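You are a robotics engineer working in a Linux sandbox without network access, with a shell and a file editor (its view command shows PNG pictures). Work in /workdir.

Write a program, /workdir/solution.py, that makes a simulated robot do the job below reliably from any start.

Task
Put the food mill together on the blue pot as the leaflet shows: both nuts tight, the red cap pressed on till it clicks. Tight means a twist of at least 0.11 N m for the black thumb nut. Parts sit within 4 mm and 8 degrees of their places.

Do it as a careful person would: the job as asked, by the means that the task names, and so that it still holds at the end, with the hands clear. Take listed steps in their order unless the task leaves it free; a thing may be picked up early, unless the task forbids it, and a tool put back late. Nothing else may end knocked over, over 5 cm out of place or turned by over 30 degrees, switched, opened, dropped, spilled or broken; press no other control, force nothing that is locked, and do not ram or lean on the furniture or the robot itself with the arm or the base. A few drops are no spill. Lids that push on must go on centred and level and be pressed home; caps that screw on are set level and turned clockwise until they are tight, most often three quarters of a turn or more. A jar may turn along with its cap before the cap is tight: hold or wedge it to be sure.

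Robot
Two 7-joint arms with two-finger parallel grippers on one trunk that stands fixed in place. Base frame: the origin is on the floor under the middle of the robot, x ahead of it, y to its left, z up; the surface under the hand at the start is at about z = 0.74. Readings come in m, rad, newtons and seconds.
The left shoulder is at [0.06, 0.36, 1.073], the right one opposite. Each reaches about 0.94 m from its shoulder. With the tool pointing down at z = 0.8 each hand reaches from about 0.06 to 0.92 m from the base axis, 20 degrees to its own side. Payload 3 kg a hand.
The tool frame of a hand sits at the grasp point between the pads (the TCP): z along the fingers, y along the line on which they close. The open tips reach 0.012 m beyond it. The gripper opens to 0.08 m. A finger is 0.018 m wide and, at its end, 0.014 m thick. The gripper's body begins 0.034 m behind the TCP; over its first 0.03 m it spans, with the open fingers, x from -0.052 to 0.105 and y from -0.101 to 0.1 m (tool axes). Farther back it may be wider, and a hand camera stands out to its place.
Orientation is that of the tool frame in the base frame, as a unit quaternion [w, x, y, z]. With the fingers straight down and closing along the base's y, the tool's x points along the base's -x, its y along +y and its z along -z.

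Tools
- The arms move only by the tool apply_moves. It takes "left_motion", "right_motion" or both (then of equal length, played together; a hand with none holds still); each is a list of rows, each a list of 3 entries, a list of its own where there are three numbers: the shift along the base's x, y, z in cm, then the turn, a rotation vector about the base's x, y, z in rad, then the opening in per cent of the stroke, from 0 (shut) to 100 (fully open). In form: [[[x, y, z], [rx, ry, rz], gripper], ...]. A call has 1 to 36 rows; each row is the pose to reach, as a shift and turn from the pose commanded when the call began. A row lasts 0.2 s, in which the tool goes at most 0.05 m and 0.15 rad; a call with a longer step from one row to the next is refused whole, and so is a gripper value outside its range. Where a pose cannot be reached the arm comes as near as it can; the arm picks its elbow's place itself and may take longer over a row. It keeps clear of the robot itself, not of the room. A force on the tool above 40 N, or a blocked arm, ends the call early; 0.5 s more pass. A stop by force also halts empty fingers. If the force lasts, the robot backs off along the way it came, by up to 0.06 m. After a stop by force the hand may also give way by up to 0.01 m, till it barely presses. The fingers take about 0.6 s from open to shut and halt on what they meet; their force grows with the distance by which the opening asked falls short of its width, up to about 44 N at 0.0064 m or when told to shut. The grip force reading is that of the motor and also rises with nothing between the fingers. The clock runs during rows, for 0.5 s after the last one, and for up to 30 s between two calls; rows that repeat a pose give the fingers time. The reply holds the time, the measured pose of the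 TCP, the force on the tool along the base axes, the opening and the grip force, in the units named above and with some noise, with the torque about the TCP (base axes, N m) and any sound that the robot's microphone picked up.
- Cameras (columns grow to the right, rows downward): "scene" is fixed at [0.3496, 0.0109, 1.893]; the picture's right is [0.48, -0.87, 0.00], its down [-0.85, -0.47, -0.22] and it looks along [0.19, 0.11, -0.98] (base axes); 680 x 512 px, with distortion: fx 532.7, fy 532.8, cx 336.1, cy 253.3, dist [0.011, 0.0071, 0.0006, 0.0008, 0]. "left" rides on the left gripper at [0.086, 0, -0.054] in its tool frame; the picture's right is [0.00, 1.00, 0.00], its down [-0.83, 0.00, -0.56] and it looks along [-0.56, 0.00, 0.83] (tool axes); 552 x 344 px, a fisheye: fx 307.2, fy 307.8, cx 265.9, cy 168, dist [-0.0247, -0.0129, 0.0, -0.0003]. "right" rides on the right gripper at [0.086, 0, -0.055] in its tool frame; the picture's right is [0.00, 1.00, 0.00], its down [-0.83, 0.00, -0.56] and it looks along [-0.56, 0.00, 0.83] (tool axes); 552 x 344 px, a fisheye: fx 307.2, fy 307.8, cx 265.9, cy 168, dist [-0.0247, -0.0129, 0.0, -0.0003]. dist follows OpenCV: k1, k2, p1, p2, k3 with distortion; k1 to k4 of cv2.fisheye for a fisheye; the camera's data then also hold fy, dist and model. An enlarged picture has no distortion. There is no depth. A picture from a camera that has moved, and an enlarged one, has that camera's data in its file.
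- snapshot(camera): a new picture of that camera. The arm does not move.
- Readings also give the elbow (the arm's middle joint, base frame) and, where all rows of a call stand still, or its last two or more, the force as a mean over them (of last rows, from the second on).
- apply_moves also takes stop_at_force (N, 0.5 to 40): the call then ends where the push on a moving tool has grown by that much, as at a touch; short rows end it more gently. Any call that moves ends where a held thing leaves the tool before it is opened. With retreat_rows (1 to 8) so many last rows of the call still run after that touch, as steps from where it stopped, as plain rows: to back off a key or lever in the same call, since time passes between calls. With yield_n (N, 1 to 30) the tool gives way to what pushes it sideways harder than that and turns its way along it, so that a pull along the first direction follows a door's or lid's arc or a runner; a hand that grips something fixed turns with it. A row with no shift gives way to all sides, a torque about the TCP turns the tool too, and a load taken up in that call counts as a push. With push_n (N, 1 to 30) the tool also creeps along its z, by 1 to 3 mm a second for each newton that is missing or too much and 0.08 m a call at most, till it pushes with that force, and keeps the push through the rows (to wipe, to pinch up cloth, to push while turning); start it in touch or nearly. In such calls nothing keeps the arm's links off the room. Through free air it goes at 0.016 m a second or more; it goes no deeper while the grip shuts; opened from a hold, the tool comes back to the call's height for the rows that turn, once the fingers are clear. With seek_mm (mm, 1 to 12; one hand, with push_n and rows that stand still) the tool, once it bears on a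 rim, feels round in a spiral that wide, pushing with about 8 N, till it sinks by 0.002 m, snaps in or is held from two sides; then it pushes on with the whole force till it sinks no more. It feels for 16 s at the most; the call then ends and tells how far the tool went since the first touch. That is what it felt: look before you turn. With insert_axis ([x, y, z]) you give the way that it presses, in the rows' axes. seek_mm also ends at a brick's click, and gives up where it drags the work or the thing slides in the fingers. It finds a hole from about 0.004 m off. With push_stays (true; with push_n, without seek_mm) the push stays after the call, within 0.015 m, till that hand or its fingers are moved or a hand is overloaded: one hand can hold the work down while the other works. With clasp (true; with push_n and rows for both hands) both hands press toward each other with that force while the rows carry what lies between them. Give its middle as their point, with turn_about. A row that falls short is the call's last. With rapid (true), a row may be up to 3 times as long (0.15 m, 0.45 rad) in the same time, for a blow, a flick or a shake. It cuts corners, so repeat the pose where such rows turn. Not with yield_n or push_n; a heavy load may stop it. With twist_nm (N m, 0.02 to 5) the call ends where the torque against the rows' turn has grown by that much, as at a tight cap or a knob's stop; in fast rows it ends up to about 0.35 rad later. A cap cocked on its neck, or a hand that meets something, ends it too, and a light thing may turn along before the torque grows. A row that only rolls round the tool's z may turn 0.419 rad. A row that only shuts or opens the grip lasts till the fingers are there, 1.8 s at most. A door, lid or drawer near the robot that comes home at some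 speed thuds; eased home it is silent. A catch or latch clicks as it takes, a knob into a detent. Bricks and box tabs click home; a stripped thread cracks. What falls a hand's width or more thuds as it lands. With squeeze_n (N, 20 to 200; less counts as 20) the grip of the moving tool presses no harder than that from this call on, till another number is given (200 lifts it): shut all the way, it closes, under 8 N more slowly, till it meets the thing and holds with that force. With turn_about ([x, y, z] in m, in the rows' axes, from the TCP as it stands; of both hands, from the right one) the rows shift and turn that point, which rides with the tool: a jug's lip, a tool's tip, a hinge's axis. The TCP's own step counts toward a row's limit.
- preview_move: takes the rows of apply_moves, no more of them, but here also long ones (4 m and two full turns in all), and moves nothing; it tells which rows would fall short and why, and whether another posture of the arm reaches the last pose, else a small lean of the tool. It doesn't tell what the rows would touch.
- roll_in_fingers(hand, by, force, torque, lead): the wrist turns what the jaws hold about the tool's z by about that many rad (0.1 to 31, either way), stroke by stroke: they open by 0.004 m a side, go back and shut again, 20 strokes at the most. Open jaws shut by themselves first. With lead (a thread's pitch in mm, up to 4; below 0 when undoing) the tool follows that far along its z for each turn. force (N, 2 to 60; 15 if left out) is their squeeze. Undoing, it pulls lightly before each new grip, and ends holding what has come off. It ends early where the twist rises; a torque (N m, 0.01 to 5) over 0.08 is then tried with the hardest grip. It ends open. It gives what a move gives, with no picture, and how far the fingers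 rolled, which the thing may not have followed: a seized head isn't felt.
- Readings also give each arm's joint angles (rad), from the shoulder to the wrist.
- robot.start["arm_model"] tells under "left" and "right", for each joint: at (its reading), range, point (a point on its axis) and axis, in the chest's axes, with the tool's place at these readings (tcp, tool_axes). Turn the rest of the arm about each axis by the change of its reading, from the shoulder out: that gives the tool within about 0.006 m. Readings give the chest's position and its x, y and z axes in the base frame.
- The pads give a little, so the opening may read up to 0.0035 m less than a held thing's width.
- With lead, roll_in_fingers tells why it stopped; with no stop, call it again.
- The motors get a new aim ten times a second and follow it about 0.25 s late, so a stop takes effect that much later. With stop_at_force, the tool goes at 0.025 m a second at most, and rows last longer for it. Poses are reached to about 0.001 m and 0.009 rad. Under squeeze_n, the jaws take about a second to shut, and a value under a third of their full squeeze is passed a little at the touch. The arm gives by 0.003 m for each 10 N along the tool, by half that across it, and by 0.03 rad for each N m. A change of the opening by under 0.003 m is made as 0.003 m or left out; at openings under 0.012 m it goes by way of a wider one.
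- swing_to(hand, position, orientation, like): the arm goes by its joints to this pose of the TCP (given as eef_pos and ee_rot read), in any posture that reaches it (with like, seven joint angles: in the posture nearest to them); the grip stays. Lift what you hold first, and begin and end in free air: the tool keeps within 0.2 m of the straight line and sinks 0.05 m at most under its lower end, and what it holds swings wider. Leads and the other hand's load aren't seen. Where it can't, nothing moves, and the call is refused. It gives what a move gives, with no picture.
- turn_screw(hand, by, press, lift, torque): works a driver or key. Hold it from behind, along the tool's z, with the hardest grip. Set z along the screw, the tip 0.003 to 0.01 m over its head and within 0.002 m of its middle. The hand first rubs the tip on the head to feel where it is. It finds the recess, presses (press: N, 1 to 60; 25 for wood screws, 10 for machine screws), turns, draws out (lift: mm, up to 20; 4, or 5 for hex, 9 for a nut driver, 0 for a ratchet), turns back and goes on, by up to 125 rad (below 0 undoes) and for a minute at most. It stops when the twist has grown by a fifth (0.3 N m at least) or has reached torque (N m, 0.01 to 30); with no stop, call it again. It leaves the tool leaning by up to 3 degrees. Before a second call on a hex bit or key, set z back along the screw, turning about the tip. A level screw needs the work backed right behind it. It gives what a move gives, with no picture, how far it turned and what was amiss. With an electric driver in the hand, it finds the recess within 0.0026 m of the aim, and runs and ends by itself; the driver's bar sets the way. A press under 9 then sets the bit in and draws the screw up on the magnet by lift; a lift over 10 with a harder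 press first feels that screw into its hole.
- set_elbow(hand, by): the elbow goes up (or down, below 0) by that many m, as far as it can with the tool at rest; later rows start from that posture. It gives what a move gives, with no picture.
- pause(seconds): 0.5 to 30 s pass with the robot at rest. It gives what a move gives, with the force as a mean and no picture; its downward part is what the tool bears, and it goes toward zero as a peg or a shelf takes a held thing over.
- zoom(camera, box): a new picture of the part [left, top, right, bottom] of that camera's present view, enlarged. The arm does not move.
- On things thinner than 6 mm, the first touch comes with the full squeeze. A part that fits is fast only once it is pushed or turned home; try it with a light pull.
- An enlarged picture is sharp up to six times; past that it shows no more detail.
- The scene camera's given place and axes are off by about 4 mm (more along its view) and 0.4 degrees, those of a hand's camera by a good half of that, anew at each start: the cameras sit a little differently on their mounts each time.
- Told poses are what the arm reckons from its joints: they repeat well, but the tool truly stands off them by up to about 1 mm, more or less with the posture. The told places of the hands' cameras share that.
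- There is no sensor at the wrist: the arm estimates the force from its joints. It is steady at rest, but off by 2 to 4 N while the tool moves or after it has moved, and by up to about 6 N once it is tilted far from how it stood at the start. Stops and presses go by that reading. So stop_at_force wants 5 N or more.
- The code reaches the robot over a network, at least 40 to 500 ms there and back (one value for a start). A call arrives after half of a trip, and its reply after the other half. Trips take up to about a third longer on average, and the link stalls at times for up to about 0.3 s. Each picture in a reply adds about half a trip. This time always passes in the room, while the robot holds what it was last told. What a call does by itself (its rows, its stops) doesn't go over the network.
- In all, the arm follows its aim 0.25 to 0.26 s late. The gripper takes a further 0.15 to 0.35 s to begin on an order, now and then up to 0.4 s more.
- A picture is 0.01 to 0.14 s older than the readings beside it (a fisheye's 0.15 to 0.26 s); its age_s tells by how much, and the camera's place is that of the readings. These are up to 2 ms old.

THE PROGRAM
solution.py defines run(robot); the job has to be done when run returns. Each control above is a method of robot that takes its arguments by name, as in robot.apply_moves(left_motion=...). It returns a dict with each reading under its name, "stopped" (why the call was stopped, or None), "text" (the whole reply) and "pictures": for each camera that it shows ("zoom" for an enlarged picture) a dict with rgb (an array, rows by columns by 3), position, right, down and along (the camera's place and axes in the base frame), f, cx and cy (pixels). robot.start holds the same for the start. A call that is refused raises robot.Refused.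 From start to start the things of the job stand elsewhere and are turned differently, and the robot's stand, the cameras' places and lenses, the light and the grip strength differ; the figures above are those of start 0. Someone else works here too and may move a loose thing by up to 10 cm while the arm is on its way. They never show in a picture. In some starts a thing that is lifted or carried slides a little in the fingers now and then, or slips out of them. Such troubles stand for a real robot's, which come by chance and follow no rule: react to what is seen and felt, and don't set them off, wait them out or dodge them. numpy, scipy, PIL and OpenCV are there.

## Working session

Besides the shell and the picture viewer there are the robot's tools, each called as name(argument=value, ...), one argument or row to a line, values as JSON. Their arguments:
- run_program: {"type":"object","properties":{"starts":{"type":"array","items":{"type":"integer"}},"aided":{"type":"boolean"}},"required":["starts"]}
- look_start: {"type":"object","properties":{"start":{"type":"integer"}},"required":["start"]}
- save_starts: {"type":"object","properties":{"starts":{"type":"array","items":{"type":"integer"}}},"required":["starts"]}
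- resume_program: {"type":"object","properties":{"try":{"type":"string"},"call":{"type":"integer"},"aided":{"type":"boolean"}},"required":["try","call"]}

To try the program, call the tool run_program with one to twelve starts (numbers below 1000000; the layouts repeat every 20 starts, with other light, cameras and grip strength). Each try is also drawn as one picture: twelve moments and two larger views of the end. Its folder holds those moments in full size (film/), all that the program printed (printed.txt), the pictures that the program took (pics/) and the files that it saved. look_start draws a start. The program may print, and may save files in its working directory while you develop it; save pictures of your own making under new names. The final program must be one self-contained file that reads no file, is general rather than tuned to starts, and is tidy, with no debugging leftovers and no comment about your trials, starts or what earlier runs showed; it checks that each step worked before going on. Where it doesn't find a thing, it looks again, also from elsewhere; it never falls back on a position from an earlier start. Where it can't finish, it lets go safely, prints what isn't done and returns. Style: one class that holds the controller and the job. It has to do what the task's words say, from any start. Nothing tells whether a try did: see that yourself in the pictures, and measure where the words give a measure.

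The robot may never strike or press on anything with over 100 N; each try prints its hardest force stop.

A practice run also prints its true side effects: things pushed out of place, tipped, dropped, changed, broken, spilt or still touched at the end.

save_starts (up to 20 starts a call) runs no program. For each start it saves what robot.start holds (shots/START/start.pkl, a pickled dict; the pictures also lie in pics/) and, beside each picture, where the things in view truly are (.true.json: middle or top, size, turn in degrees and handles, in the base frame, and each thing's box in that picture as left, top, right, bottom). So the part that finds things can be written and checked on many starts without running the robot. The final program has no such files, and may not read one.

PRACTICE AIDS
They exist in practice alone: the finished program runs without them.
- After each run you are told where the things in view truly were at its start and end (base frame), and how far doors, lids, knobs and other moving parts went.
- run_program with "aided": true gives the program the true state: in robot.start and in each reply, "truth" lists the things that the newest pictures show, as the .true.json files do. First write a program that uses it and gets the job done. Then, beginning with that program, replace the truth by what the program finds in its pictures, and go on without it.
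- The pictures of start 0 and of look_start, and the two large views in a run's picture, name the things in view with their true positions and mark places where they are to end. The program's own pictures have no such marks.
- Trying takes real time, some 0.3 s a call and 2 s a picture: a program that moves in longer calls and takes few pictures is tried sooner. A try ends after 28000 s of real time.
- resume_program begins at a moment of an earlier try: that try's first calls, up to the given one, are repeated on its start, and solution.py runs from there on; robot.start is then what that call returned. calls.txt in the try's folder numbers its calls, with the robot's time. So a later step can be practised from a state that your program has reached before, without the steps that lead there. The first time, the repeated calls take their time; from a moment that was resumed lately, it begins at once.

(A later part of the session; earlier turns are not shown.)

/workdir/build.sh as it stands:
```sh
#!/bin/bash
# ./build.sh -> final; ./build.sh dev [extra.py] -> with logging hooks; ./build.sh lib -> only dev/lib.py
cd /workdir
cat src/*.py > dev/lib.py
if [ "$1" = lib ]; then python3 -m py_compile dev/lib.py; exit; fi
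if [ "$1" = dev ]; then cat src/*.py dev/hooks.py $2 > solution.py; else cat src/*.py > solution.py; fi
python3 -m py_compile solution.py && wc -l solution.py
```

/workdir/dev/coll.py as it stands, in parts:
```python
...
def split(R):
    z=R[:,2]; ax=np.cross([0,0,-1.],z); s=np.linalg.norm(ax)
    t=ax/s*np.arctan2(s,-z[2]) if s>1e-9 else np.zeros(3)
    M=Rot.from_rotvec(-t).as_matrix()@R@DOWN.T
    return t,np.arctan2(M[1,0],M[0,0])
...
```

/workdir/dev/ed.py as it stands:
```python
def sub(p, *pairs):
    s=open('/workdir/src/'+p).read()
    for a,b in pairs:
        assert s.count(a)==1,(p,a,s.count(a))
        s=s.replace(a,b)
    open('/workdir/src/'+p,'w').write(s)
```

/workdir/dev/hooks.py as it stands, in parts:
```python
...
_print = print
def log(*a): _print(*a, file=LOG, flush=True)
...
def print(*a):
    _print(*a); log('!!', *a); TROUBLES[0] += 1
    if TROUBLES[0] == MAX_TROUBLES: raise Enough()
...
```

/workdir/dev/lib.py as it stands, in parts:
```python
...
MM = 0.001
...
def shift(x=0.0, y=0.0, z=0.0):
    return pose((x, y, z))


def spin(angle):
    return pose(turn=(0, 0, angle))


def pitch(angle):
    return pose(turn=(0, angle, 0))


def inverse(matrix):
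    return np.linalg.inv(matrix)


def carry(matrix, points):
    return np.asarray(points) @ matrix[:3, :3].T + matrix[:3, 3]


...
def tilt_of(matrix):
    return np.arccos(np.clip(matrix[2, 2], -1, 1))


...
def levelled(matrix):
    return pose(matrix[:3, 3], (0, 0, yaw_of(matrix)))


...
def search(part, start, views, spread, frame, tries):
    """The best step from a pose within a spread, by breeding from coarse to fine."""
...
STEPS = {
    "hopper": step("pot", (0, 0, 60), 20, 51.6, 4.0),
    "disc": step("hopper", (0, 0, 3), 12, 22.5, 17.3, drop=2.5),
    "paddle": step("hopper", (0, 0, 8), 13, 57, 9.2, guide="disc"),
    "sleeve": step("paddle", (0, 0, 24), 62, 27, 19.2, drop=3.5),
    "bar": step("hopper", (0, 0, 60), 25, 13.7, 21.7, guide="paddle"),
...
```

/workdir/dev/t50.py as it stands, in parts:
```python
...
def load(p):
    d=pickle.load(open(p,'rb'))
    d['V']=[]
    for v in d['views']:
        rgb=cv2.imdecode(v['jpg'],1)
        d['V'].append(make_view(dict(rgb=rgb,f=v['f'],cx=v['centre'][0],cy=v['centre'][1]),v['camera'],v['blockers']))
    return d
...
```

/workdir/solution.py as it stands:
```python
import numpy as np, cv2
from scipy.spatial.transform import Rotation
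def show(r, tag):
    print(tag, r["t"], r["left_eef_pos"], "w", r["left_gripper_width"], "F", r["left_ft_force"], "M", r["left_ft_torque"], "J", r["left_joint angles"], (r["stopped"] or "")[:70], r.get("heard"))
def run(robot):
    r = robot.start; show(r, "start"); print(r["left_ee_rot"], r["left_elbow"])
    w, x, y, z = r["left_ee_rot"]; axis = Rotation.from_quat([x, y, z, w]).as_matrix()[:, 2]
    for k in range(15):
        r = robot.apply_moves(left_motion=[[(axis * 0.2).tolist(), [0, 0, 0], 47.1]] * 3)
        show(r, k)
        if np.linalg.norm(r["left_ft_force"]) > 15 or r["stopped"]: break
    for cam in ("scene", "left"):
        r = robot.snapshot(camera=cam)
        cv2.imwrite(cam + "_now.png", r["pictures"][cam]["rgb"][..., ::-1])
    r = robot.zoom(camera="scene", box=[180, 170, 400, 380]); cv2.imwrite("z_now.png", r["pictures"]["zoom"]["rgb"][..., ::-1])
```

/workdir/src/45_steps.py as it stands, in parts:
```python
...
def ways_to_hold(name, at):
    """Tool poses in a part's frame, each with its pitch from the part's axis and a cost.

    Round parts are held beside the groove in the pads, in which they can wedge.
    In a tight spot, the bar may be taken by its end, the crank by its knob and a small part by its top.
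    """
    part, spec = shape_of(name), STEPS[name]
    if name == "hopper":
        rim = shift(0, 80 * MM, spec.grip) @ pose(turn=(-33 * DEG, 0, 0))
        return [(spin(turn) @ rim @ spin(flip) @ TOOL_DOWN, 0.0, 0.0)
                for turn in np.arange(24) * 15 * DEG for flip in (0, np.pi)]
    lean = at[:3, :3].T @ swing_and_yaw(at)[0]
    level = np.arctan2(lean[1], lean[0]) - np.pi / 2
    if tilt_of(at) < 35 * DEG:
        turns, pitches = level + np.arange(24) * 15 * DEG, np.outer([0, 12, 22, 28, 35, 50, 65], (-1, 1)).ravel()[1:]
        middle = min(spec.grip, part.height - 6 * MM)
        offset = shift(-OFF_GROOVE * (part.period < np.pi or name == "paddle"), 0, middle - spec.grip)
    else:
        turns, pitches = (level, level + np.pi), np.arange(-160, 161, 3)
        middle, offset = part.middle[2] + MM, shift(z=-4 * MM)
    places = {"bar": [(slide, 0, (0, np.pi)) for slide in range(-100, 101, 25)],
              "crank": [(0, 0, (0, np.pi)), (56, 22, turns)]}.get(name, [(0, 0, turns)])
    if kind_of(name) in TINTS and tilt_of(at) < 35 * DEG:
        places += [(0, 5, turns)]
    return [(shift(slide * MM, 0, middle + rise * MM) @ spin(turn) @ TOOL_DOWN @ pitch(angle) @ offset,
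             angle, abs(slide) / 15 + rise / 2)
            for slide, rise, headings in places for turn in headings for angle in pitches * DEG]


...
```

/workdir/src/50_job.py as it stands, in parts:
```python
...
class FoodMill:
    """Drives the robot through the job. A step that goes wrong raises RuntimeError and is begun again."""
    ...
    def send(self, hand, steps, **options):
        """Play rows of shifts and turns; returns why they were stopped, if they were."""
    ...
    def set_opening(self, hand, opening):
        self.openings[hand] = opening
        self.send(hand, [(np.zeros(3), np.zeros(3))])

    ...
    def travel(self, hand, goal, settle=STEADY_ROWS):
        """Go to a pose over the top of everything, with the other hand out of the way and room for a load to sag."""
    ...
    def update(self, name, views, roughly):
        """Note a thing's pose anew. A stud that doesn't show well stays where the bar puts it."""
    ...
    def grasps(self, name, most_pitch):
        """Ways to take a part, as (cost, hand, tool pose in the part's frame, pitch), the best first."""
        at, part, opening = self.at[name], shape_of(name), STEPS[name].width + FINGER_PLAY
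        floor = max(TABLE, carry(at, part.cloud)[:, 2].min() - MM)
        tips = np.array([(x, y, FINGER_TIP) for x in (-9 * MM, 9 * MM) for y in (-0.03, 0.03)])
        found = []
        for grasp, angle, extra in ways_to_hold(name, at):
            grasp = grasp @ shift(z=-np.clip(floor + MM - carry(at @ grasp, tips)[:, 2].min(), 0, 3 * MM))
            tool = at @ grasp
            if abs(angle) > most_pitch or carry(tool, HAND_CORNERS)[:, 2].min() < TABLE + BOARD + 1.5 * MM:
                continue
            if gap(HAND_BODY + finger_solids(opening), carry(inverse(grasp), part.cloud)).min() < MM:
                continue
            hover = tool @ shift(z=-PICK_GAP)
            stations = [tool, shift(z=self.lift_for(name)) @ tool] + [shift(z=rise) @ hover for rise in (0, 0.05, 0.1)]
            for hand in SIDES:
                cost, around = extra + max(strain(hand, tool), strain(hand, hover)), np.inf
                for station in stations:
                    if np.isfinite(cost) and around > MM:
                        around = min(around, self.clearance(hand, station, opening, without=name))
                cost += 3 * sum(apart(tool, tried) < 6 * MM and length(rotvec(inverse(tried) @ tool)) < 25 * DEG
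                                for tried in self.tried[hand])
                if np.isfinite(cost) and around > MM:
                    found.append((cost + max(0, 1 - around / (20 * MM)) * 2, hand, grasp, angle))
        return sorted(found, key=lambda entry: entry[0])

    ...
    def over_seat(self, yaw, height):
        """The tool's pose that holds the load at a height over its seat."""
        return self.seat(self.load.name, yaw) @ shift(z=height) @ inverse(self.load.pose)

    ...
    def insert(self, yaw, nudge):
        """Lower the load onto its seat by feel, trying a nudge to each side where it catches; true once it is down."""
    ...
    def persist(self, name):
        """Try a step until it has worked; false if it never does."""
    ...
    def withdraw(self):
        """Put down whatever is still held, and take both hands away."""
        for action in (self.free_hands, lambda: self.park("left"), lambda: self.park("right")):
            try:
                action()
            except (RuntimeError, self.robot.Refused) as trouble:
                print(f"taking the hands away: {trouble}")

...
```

```bash
cd /workdir && python3 - <<'EOF'
import sys; sys.path.insert(0, 'dev')
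from ed import sub
sub('50_job.py', ('np.clip(floor + MM - carry(', 'np.clip(floor + 2 * MM - carry('))
sub('45_steps.py',
('''    return [(shift(slide * MM, 0, middle + rise * MM) @ spin(turn) @ TOOL_DOWN @ pitch(angle) @ offset,
             angle, abs(slide) / 15 + rise / 2)
            for slide, rise, headings in places for turn in headings for angle in pitches * DEG]
''',
'''    ways = [(shift(slide * MM, 0, middle + rise * MM) @ spin(turn) @ TOOL_DOWN @ pitch(angle) @ offset,
             angle, abs(slide) / 15 + rise / 2)
            for slide, rise, headings in places for turn in headings for angle in pitches * DEG]
    if name == "disc" and at[2, 3] > TABLE + 40 * MM and tilt_of(at) < 35 * DEG:
        upright = [inverse(at) @ levelled(at @ shift(z=middle)) @ spin(turn) @ TOOL_DOWN @ offset for turn in turns]
        ways += [(grasp, np.arcsin(grasp[2, 0]), 1 + 20 * abs(grasp[2, 1]))
                 for grasp in upright if abs(grasp[2, 1]) < 10 * DEG]
    return ways
'''),
('''    In a tight spot, the bar may be taken by its end, the crank by its knob and a small part by its top.
''', '''    In a tight spot, the bar may be taken by its end, the crank by its knob and a small part by its top.
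    A disc that lies askew in the hopper may be taken with the hand upright; it squares up in the pads.
'''))
EOF
python3 - <<'EOF'
import glob,re,numpy as np
rows=[]
for f in sorted(glob.glob('/workdir/runs/0*/log.txt')):
    L=open(f).read().split('\n'); pot=None; pick=None; stage=None
    for i,l in enumerate(L):
        m=re.search(r' pot q=\S+ at \[([^\]]+)\]',l)
        if m: pot=np.array(m.group(1).split(),float)
        m=re.match(r'(pick|line_up|insert|set_down|tighten|release) #\d+ t=([\d.]+)',l)
        if m: stage=(m.group(1),float(m.group(2)))
        if 'held thing left' in l and pot is not None:
            m=re.search(r't=([\d.]+) \w \[([^\]]+)\]',l)
            if not m: continue
            p=np.array(m.group(2).split(),float); nxt=[x for x in L[i:i+3] if x.startswith('!!')]
            rows.append((f.split('/')[3],nxt[0][3:12] if nxt else '?',stage[0] if stage else '',round(float(m.group(1))-stage[1],1) if stage else 0,int(np.hypot(*(p-pot)[:2])),int(p[2])))
for r in rows: print(*r)
EOF
```

```text
023_start11 disc: the set_down 4.8 402 777
023_start3 disc: the line_up 1.7 367 910
023_start3 crank: th pick 13.1 304 794
024_start13 bar: the  pick 12.6 403 790
024_start18 sleeve: t line_up 2.3 238 906
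024_start18 crank: th line_up 1.3 34 938
024_start6 disc: the pick 11.1 388 799
024_start9 disc: the set_down 1.2 410 870
024_start9 crank: th pick 16.6 333 793
029_start45 ?  0 445 824
030_start61 disc: the pick 13.8 378 816
030_start67 bar: the  pick 11.6 205 798
030_start71 paddle: t line_up 1.7 154 923
030_start71 paddle: t set_down 1.8 158 951
033_start87 disc: the pick 15.4 391 829
033_start87 disc: the pick 16.2 392 816
033_start87 crank: th line_up 1.8 339 878
033_start88 paddle: t line_up 2.0 64 937
033_start88 paddle: t pick 15.3 134 844
034_start109 disc: the pick 16.7 435 813
034_start109 disc: the pick 21.9 292 806
034_start109 crank: th pick 12.6 307 822
034_start115 disc: the line_up 1.9 326 931
034_start116 paddle: t line_up 1.8 465 970
035_start83 paddle: t pick 22.4 215 856
035_start96 bar: the  pick 14.3 197 787
043_start165 disc: the pick 19.2 285 807
043_start165 disc: the line_up 3.2 24 950
043_start176 disc: the pick 12.4 478 818
043_start189 bar: the  pick 11.9 327 798
043_start189 nut 1: th line_up 1.7 198 901
043_start189 nut 1: th line_up 1.6 192 905
```

```bash
cd /workdir && cat > dev/stress4.py <<'EOF'
# drop the disc and the paddle over the hopper from carrying height, several times each
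MAX_TROUBLES = 40
def dev_main(spy):
    m = FoodMill(spy)
    seed = int(abs(spy.start['right_eef_pos'][0] * 1e4 + spy.start['left_eef_pos'][1] * 1e5 + spy.start['pictures']['left']['cx'] * 100)); rng = np.random.default_rng(seed)
    lu, sits = m.line_up, m.sits; st = dict(drop=False)
    def line_up(yaw):
        if st['drop']:
            st['drop'] = False; h = m.load.hand; n = m.load.name; a = rng.uniform(0, 7); r = rng.uniform(5, 55)
            m.travel(h, shift(r * MM * np.cos(a), r * MM * np.sin(a)) @ m.over_seat(yaw, 0.1 if n == 'paddle' else 0.12))
            m.openings[h] = STEPS[n].width + 14 * MM; m.send(h, [(np.zeros(3), np.zeros(3))] * 6)
            spy.snapshot(camera=h)
            t = [t for t in spy.truth if t['name'].endswith(n) and 'centre' in t]
            _print('DROP', n, round(r), [(((np.array(t['centre']) - m.at['hopper'][:3, 3]) * 1000).round().tolist(), t['tilt']) for t in t]); log('DROP', n, r, t)
            m.set_opening(h, 0)
        return lu(yaw)
    m.line_up = line_up
    m.sits = lambda name, rise=None: False if st['drop'] and name == st['name'] else sits(name, rise)
    for name in ('pot', 'hopper'): m.persist(name)
    for name in ('disc',) * 3 + ('paddle',) * 2:
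        st.update(drop=True, name=name)
        if not m.persist(name): print('FAILED', name); break
        _print('ok', name, spy.t)
    m.withdraw()
EOF
./build.sh dev dev/stress4.py
```

```text
1666 solution.py
```

run_program(
  starts=[165,164,168,171,173,175,179,181],
  aided=true,
)

```text
start 165: the program ran to its end; ended at 449 s after 244 calls; force stops 0; side effects: none; picture: runs/045_start165/film.png
truly, at the start (base frame, m): blue enamel pot middle [0.673, 0.266, 0.78], turned -11.0 degrees; mill hopper middle [0.672, 0.522, 0.788], turned -95.0 degrees; sieve disc middle [0.743, -0.176, 0.757], turned -68.0 degrees; mill paddle middle [0.656, 0.082, 0.79], turned -133.0 degrees; spacer sleeve middle [0.532, 0.259, 0.754], turned 2.0 degrees; cross bar middle [0.546, 0.626, 0.752], turned -104.0 degrees; mill crank middle [0.635, -0.101, 0.771], turned 108.0 degrees; black thumb nut middle [0.458, 0.003, 0.748], turned 32.0 degrees; black thumb nut middle [0.548, 0.167, 0.748], turned -72.0 degrees; red spindle cap middle [0.788, 0.042, 0.757], turned -45.0 degrees; hopper board middle [0.628, 0.526, 0.744], turned -95.0 degrees; paddle board middle [0.661, -0.051, 0.752], turned -87.0 degrees
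truly, at the end (base frame, m): blue enamel pot middle [0.674, 0.266, 0.78], turned -11.0 degrees; mill hopper middle [0.673, 0.267, 0.841], turned -113.0 degrees; sieve disc middle [0.674, 0.266, 0.812], turned 122.0 degrees; mill paddle middle [0.656, 0.083, 0.79], turned -133.0 degrees; spacer sleeve middle [0.532, 0.259, 0.754], turned 2.0 degrees; cross bar middle [0.546, 0.626, 0.752], turned -104.0 degrees; mill crank middle [0.635, -0.101, 0.771], turned 108.0 degrees; black thumb nut middle [0.458, 0.003, 0.748], turned 32.0 degrees; black thumb nut middle [0.548, 0.167, 0.748], turned -72.0 degrees; red spindle cap middle [0.788, 0.042, 0.757], turned -45.0 degrees; hopper board middle [0.628, 0.526, 0.744], turned -95.0 degrees
DROP disc 39 [([5.0, 0.0, 17.0], 10)]
disc: the disc slipped out of the fingers
ok disc 282.3
disc: no hand can take the disc
disc: no hand can take the disc
disc: no hand can take the disc
disc: no hand can take the disc
disc: no hand can take the disc
disc: no hand can take the disc
disc: no hand can take the disc
disc: no hand can take the disc
disc: no hand can take the disc
disc: no hand can take the disc
disc: no hand can take the disc
disc: no hand can take the disc
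FAILED disc
end t=449.3 calls=244 cpu=97 real=614

start 164: the program ran to its end; ended at 2219 s after 1103 calls; force stops 0; side effects: none; picture: runs/045_start164/film.png
truly, at the start (base frame, m): blue enamel pot middle [0.614, 0.187, 0.78], turned 11.0 degrees; mill hopper middle [0.576, 0.504, 0.788], turned -79.0 degrees; sieve disc middle [0.61, -0.19, 0.757], turned -90.0 degrees; mill paddle middle [0.61, -0.06, 0.794], turned -90.0 degrees; spacer sleeve middle [0.671, -0.311, 0.754], turned 52.0 degrees; cross bar middle [0.419, 0.455, 0.752], turned -102.0 degrees; mill crank middle [0.505, -0.164, 0.771], turned -90.0 degrees; black thumb nut middle [0.385, 0.128, 0.748], turned 58.0 degrees; black thumb nut middle [0.459, -0.084, 0.756], turned 37.0 degrees; red spindle cap middle [0.412, -0.153, 0.757], turned -119.0 degrees; paddle board middle [0.53, -0.125, 0.752], turned -90.0 degrees; food mill leaflet middle [0.903, 0.201, 0.873], turned -85.0 degrees; hopper board middle [0.532, 0.495, 0.744], turned -79.0 degrees
truly, at the end (base frame, m): blue enamel pot middle [0.614, 0.187, 0.78], turned 11.0 degrees; mill hopper middle [0.614, 0.186, 0.841], turned -122.0 degrees; sieve disc middle [0.612, 0.196, 0.803], turned 48.0 degrees; mill paddle middle [0.61, -0.06, 0.794], turned -90.0 degrees; spacer sleeve middle [0.671, -0.311, 0.754], turned 52.0 degrees; cross bar middle [0.419, 0.455, 0.752], turned -102.0 degrees; mill crank middle [0.505, -0.164, 0.771], turned -90.0 degrees; black thumb nut middle [0.385, 0.128, 0.748], turned 58.0 degrees; black thumb nut middle [0.459, -0.084, 0.756], turned 37.0 degrees; red spindle cap middle [0.412, -0.153, 0.757], turned -119.0 degrees; hopper board middle [0.532,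 0.495, 0.744], turned -79.0 degrees
DROP disc 49 [([-0.0, 11.0, 4.0], 168)]
disc: the disc slipped out of the fingers
disc: the disc is nowhere to be seen
disc: the disc is nowhere to be seen
disc: the disc is nowhere to be seen
disc: the disc is nowhere to be seen
disc: the disc is nowhere to be seen
disc: the disc is nowhere to be seen
disc: the fingers missed the disc
disc: the disc is nowhere to be seen
disc: the disc is nowhere to be seen
disc: the disc is nowhere to be seen
disc: the disc is nowhere to be seen
FAILED disc
end t=2218.9 calls=1103 cpu=407 real=2415

start 168: the program ran to its end; ended at 447 s after 243 calls; force stops 0; side effects: none; picture: runs/045_start168/film.png
truly, at the start (base frame, m): blue enamel pot middle [0.627, 0.223, 0.78], turned -16.0 degrees; mill hopper middle [0.683, 0.473, 0.788], turned -93.0 degrees; sieve disc middle [0.756, -0.196, 0.757], turned -173.0 degrees; mill paddle middle [0.772, -0.053, 0.791], turned 99.0 degrees; spacer sleeve middle [0.477, 0.138, 0.754], turned 121.0 degrees; cross bar middle [0.518, 0.586, 0.752], turned -69.0 degrees; mill crank middle [0.653, -0.039, 0.771], turned -102.0 degrees; black thumb nut middle [0.491, 0.188, 0.748], turned -172.0 degrees; black thumb nut middle [0.648, 0.05, 0.756], turned -27.0 degrees; red spindle cap middle [0.453, 0.037, 0.749], turned 101.0 degrees; paddle board middle [0.636, -0.079, 0.752], turned -92.0 degrees; hopper board middle [0.63, 0.513, 0.744], turned -89.0 degrees
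truly, at the end (base frame, m): blue enamel pot middle [0.627, 0.223, 0.78], turned -16.0 degrees; mill hopper middle [0.628, 0.223, 0.84], turned -104.0 degrees; sieve disc middle [0.627, 0.223, 0.812], turned -112.0 degrees; mill paddle middle [0.766, -0.045, 0.79], turned 98.0 degrees; spacer sleeve middle [0.477, 0.138, 0.754], turned 121.0 degrees; cross bar middle [0.518, 0.586, 0.752], turned -69.0 degrees; mill crank middle [0.653, -0.039, 0.771], turned -102.0 degrees; black thumb nut middle [0.491, 0.188, 0.748], turned -172.0 degrees; black thumb nut middle [0.648, 0.05, 0.756], turned -27.0 degrees; red spindle cap middle [0.453, 0.037, 0.749], turned 101.0 degrees; hopper board middle [0.63, 0.513, 0.744], turned -89.0 degrees
DROP disc 18 [([-1.0, -11.0, 19.0], 15)]
disc: the disc slipped out of the fingers
ok disc 277.5
disc: no hand can take the disc
disc: no hand can take the disc
disc: no hand can take the disc
disc: no hand can take the disc
disc: no hand can take the disc
disc: no hand can take the disc
disc: no hand can take the disc
disc: no hand can take the disc
disc: no hand can take the disc
disc: no hand can take the disc
disc: no hand can take the disc
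disc: no hand can take the disc
FAILED disc
end t=447.1 calls=243 cpu=106 real=612

start 171: the program ran to its end; ended at 613 s after 304 calls; force stops 0; side effects: none; picture: runs/045_start171/film.png
truly, at the start (base frame, m): blue enamel pot middle [0.749, 0.263, 0.78], turned -141.0 degrees; mill hopper middle [0.699, 0.545, 0.788], turned -89.0 degrees; sieve disc middle [0.79, -0.262, 0.754], turned -26.0 degrees; mill paddle middle [0.811, 0.051, 0.787], turned -60.0 degrees; spacer sleeve middle [0.702, 0.119, 0.754], turned -56.0 degrees; cross bar middle [0.557, 0.517, 0.752], turned 82.0 degrees; mill crank middle [0.704, -0.098, 0.771], turned 93.0 degrees; black thumb nut middle [0.587, 0.06, 0.752], turned 179.0 degrees; black thumb nut middle [0.534, 0.142, 0.748], turned 46.0 degrees; red spindle cap middle [0.616, -0.21, 0.757], turned -157.0 degrees; paddle board middle [0.714, -0.098, 0.752], turned -93.0 degrees; hopper board middle [0.654, 0.544, 0.744], turned -89.0 degrees
truly, at the end (base frame, m): blue enamel pot middle [0.749, 0.263, 0.78], turned -141.0 degrees; mill hopper middle [0.748, 0.263, 0.841], turned -98.0 degrees; sieve disc middle [0.749, 0.263, 0.812], turned -71.0 degrees; mill paddle middle [0.811, 0.051, 0.787], turned -60.0 degrees; spacer sleeve middle [0.702, 0.119, 0.754], turned -56.0 degrees; cross bar middle [0.557, 0.517, 0.752], turned 82.0 degrees; mill crank middle [0.704, -0.098, 0.771], turned 93.0 degrees; black thumb nut middle [0.587, 0.06, 0.752], turned 179.0 degrees; black thumb nut middle [0.534, 0.142, 0.748], turned 46.0 degrees; red spindle cap middle [0.616, -0.21, 0.757], turned -157.0 degrees; hopper board middle [0.654, 0.544, 0.744], turned -89.0 degrees
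hopper: the hopper slipped out of the fingers
DROP disc 19 [([1.0, -8.0, 19.0], 13)]
disc: the disc slipped out of the fingers
ok disc 398.7
disc: no hand can take the disc
disc: no hand can take the disc
disc: no hand can take the disc
disc: no hand can take the disc
disc: no hand can take the disc
disc: no hand can take the disc
disc: no hand can take the disc
disc: no hand can take the disc
disc: no hand can take the disc
disc: no hand can take the disc
disc: no hand can take the disc
disc: no hand can take the disc
FAILED disc
end t=613.0 calls=304 cpu=109 real=749

start 173: the program ran to its end; ended at 578 s after 239 calls; force stops 0; side effects: none; picture: runs/045_start173/film.png
truly, at the start (base frame, m): blue enamel pot middle [0.66, 0.224, 0.78], turned -166.0 degrees; mill hopper middle [0.589, 0.491, 0.788], turned -89.0 degrees; sieve disc middle [0.726, -0.215, 0.757], turned 158.0 degrees; mill paddle middle [0.451, -0.082, 0.791], turned 94.0 degrees; spacer sleeve middle [0.532, 0.06, 0.754], turned 119.0 degrees; cross bar middle [0.44, 0.563, 0.752], turned -95.0 degrees; mill crank middle [0.558, -0.124, 0.771], turned -123.0 degrees; black thumb nut middle [0.463, 0.109, 0.748], turned 41.0 degrees; black thumb nut middle [0.491, 0.194, 0.748], turned -155.0 degrees; red spindle cap middle [0.508, -0.299, 0.749], turned 47.0 degrees; paddle board middle [0.58, -0.125, 0.752], turned -90.0 degrees; hopper board middle [0.544, 0.491, 0.744], turned -89.0 degrees; food mill leaflet middle [0.948, 0.203, 0.873], turned -104.0 degrees
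truly, at the end (base frame, m): blue enamel pot middle [0.66, 0.224, 0.78], turned -166.0 degrees; mill hopper middle [0.66, 0.224, 0.841], turned -103.0 degrees; sieve disc middle [0.66, 0.224, 0.812], turned 125.0 degrees; mill paddle middle [0.442, -0.068, 0.789], turned 93.0 degrees; spacer sleeve middle [0.532, 0.06, 0.754], turned 119.0 degrees; cross bar middle [0.44, 0.563, 0.752], turned -95.0 degrees; mill crank middle [0.558, -0.124, 0.771], turned -123.0 degrees; black thumb nut middle [0.463, 0.109, 0.748], turned 41.0 degrees; black thumb nut middle [0.491, 0.194, 0.748], turned -155.0 degrees; red spindle cap middle [0.508, -0.299, 0.749], turned 47.0 degrees; hopper board middle [0.544, 0.491, 0.744], turned -89.0 degrees
DROP disc 17 [([10.0, 3.0, 18.0], 15)]
disc: the disc slipped out of the fingers
ok disc 352.9
disc: no hand can take the disc
disc: no hand can take the disc
disc: no hand can take the disc
disc: no hand can take the disc
disc: no hand can take the disc
disc: no hand can take the disc
disc: no hand can take the disc
disc: no hand can take the disc
disc: no hand can take the disc
disc: no hand can take the disc
disc: no hand can take the disc
disc: no hand can take the disc
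FAILED disc
end t=577.4 calls=239 cpu=102 real=694

start 175: the program ran to its end; ended at 342 s after 186 calls; force stops 0; side effects: none; picture: runs/045_start175/film.png
truly, at the start (base frame, m): blue enamel pot middle [0.669, 0.116, 0.78], turned 168.0 degrees; mill hopper middle [0.681, 0.409, 0.788], turned -90.0 degrees; sieve disc middle [0.787, -0.238, 0.756], turned -146.0 degrees; mill paddle middle [0.509, 0.005, 0.783], turned -175.0 degrees; spacer sleeve middle [0.603, -0.392, 0.754], turned 91.0 degrees; cross bar middle [0.483, 0.308, 0.751], turned -99.0 degrees; mill crank middle [0.594, -0.272, 0.771], turned -26.0 degrees; black thumb nut middle [0.54, -0.201, 0.756], turned -159.0 degrees; black thumb nut middle [0.743, -0.053, 0.748], turned -92.0 degrees; red spindle cap middle [0.68, -0.154, 0.757], turned -44.0 degrees; paddle board middle [0.63, -0.225, 0.752], turned -90.0 degrees
truly, at the end (base frame, m): blue enamel pot middle [0.669, 0.116, 0.78], turned 168.0 degrees; mill hopper middle [0.669, 0.116, 0.841], turned -127.0 degrees; sieve disc middle [0.67, 0.116, 0.812], turned -116.0 degrees; mill paddle middle [0.509, 0.005, 0.783], turned -175.0 degrees; spacer sleeve middle [0.603, -0.392, 0.754], turned 91.0 degrees; cross bar middle [0.483, 0.308, 0.751], turned -99.0 degrees; mill crank middle [0.594, -0.272, 0.771], turned -26.0 degrees; black thumb nut middle [0.54, -0.201, 0.756], turned -159.0 degrees; black thumb nut middle [0.743, -0.053, 0.748], turned -92.0 degrees; red spindle cap middle [0.68, -0.154, 0.757], turned -44.0 degrees
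DROP disc 7 [([1.0, -0.0, 12.0], 0)]
disc: the disc slipped out of the fingers
ok disc 154.0
disc: no hand can take the disc
disc: no hand can take the disc
disc: no hand can take the disc
disc: no hand can take the disc
disc: no hand can take the disc
disc: no hand can take the disc
disc: no hand can take the disc
disc: no hand can take the disc
disc: no hand can take the disc
disc: no hand can take the disc
disc: no hand can take the disc
disc: no hand can take the disc
FAILED disc
end t=341.6 calls=186 cpu=97 real=490

start 179: the program ran to its end; ended at 634 s after 281 calls; force stops 0; side effects: none; picture: runs/045_start179/film.png
truly, at the start (base frame, m): blue enamel pot middle [0.649, 0.1, 0.78], turned -129.0 degrees; mill hopper middle [0.626, 0.467, 0.788], turned -89.0 degrees; sieve disc middle [0.66, -0.24, 0.757], turned -90.0 degrees; mill paddle middle [0.761, -0.077, 0.784], turned 0.0 degrees; spacer sleeve middle [0.506, 0.051, 0.754], turned 170.0 degrees; cross bar middle [0.475, 0.198, 0.744], turned 111.0 degrees; mill crank middle [0.555, -0.214, 0.771], turned -90.0 degrees; black thumb nut middle [0.448, 0.037, 0.748], turned 169.0 degrees; black thumb nut middle [0.399, -0.322, 0.748], turned 33.0 degrees; red spindle cap middle [0.74, -0.364, 0.749], turned -146.0 degrees; paddle board middle [0.58, -0.175, 0.752], turned -90.0 degrees; food mill leaflet middle [0.917, 0.115, 0.873], turned -86.0 degrees
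truly, at the end (base frame, m): blue enamel pot middle [0.649, 0.1, 0.78], turned -129.0 degrees; mill hopper middle [0.649, 0.101, 0.841], turned -114.0 degrees; sieve disc middle [0.649, 0.1, 0.812], turned -99.0 degrees; mill paddle middle [0.761, -0.077, 0.784], turned 0.0 degrees; spacer sleeve middle [0.506, 0.051, 0.754], turned 170.0 degrees; cross bar middle [0.475, 0.198, 0.744], turned 111.0 degrees; mill crank middle [0.555, -0.214, 0.771], turned -90.0 degrees; black thumb nut middle [0.448, 0.037, 0.748], turned 169.0 degrees; black thumb nut middle [0.399, -0.322, 0.748], turned 33.0 degrees; red spindle cap middle [0.74, -0.364, 0.749], turned -146.0 degrees; hopper board middle [0.581, 0.466, 0.744], turned -89.0 degrees
disc: the disc is no longer where it was
DROP disc 26 [([7.0, -3.0, 17.0], 12)]
disc: the disc slipped out of the fingers
ok disc 409.0
disc: no hand can take the disc
disc: no hand can take the disc
disc: no hand can take the disc
disc: no hand can take the disc
disc: no hand can take the disc
disc: no hand can take the disc
disc: no hand can take the disc
disc: no hand can take the disc
disc: no hand can take the disc
disc: no hand can take the disc
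disc: no hand can take the disc
disc: no hand can take the disc
FAILED disc
end t=634.2 calls=281 cpu=138 real=790

start 181: the program ran to its end; ended at 465 s after 240 calls; force stops 0; side effects: none; picture: runs/045_start181/film.png
truly, at the start (base frame, m): blue enamel pot middle [0.645, 0.172, 0.78], turned -67.0 degrees; mill hopper middle [0.656, 0.572, 0.788], turned -85.0 degrees; sieve disc middle [0.826, -0.161, 0.757], turned 3.0 degrees; mill paddle middle [0.719, -0.028, 0.791], turned -177.0 degrees; spacer sleeve middle [0.503, 0.295, 0.754], turned 95.0 degrees; cross bar middle [0.485, 0.471, 0.752], turned -74.0 degrees; mill crank middle [0.647, -0.136, 0.771], turned 23.0 degrees; black thumb nut middle [0.529, -0.18, 0.756], turned -57.0 degrees; black thumb nut middle [0.569, -0.136, 0.756], turned -87.0 degrees; red spindle cap middle [0.744, -0.221, 0.757], turned 110.0 degrees; paddle board middle [0.671, -0.116, 0.752], turned -88.0 degrees
truly, at the end (base frame, m): blue enamel pot middle [0.645, 0.172, 0.78], turned -67.0 degrees; mill hopper middle [0.645, 0.172, 0.841], turned -123.0 degrees; sieve disc middle [0.645, 0.172, 0.812], turned -98.0 degrees; mill paddle middle [0.727, -0.023, 0.79], turned -178.0 degrees; spacer sleeve middle [0.503, 0.295, 0.754], turned 95.0 degrees; cross bar middle [0.485, 0.471, 0.752], turned -74.0 degrees; mill crank middle [0.647, -0.136, 0.771], turned 23.0 degrees; black thumb nut middle [0.529, -0.18, 0.756], turned -57.0 degrees; black thumb nut middle [0.569, -0.136, 0.756], turned -87.0 degrees; red spindle cap middle [0.744, -0.221, 0.757], turned 110.0 degrees; hopper board middle [0.611, 0.568, 0.744], turned -85.0 degrees
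DROP disc 13 [([5.0, 3.0, 17.0], 9)]
disc: the disc slipped out of the fingers
ok disc 280.0
disc: no hand can take the disc
disc: no hand can take the disc
disc: no hand can take the disc
disc: no hand can take the disc
disc: no hand can take the disc
disc: no hand can take the disc
disc: no hand can take the disc
disc: no hand can take the disc
disc: no hand can take the disc
disc: no hand can take the disc
disc: no hand can take the disc
disc: no hand can take the disc
FAILED disc
end t=464.6 calls=240 cpu=110 real=643
```

```bash
cd /workdir && sed -i "s/for name in ('pot', 'hopper'): m.persist(name)/for name in ('pot', 'hopper', 'disc'): m.persist(name)/; s/for name in ('disc',) \* 3 + ('paddle',) \* 2:/for name in ('paddle',) * 3:/; s/MAX_TROUBLES = 40/MAX_TROUBLES = 9/" dev/stress4.py && ./build.sh dev dev/stress4.py
```

```text
1666 solution.py
```

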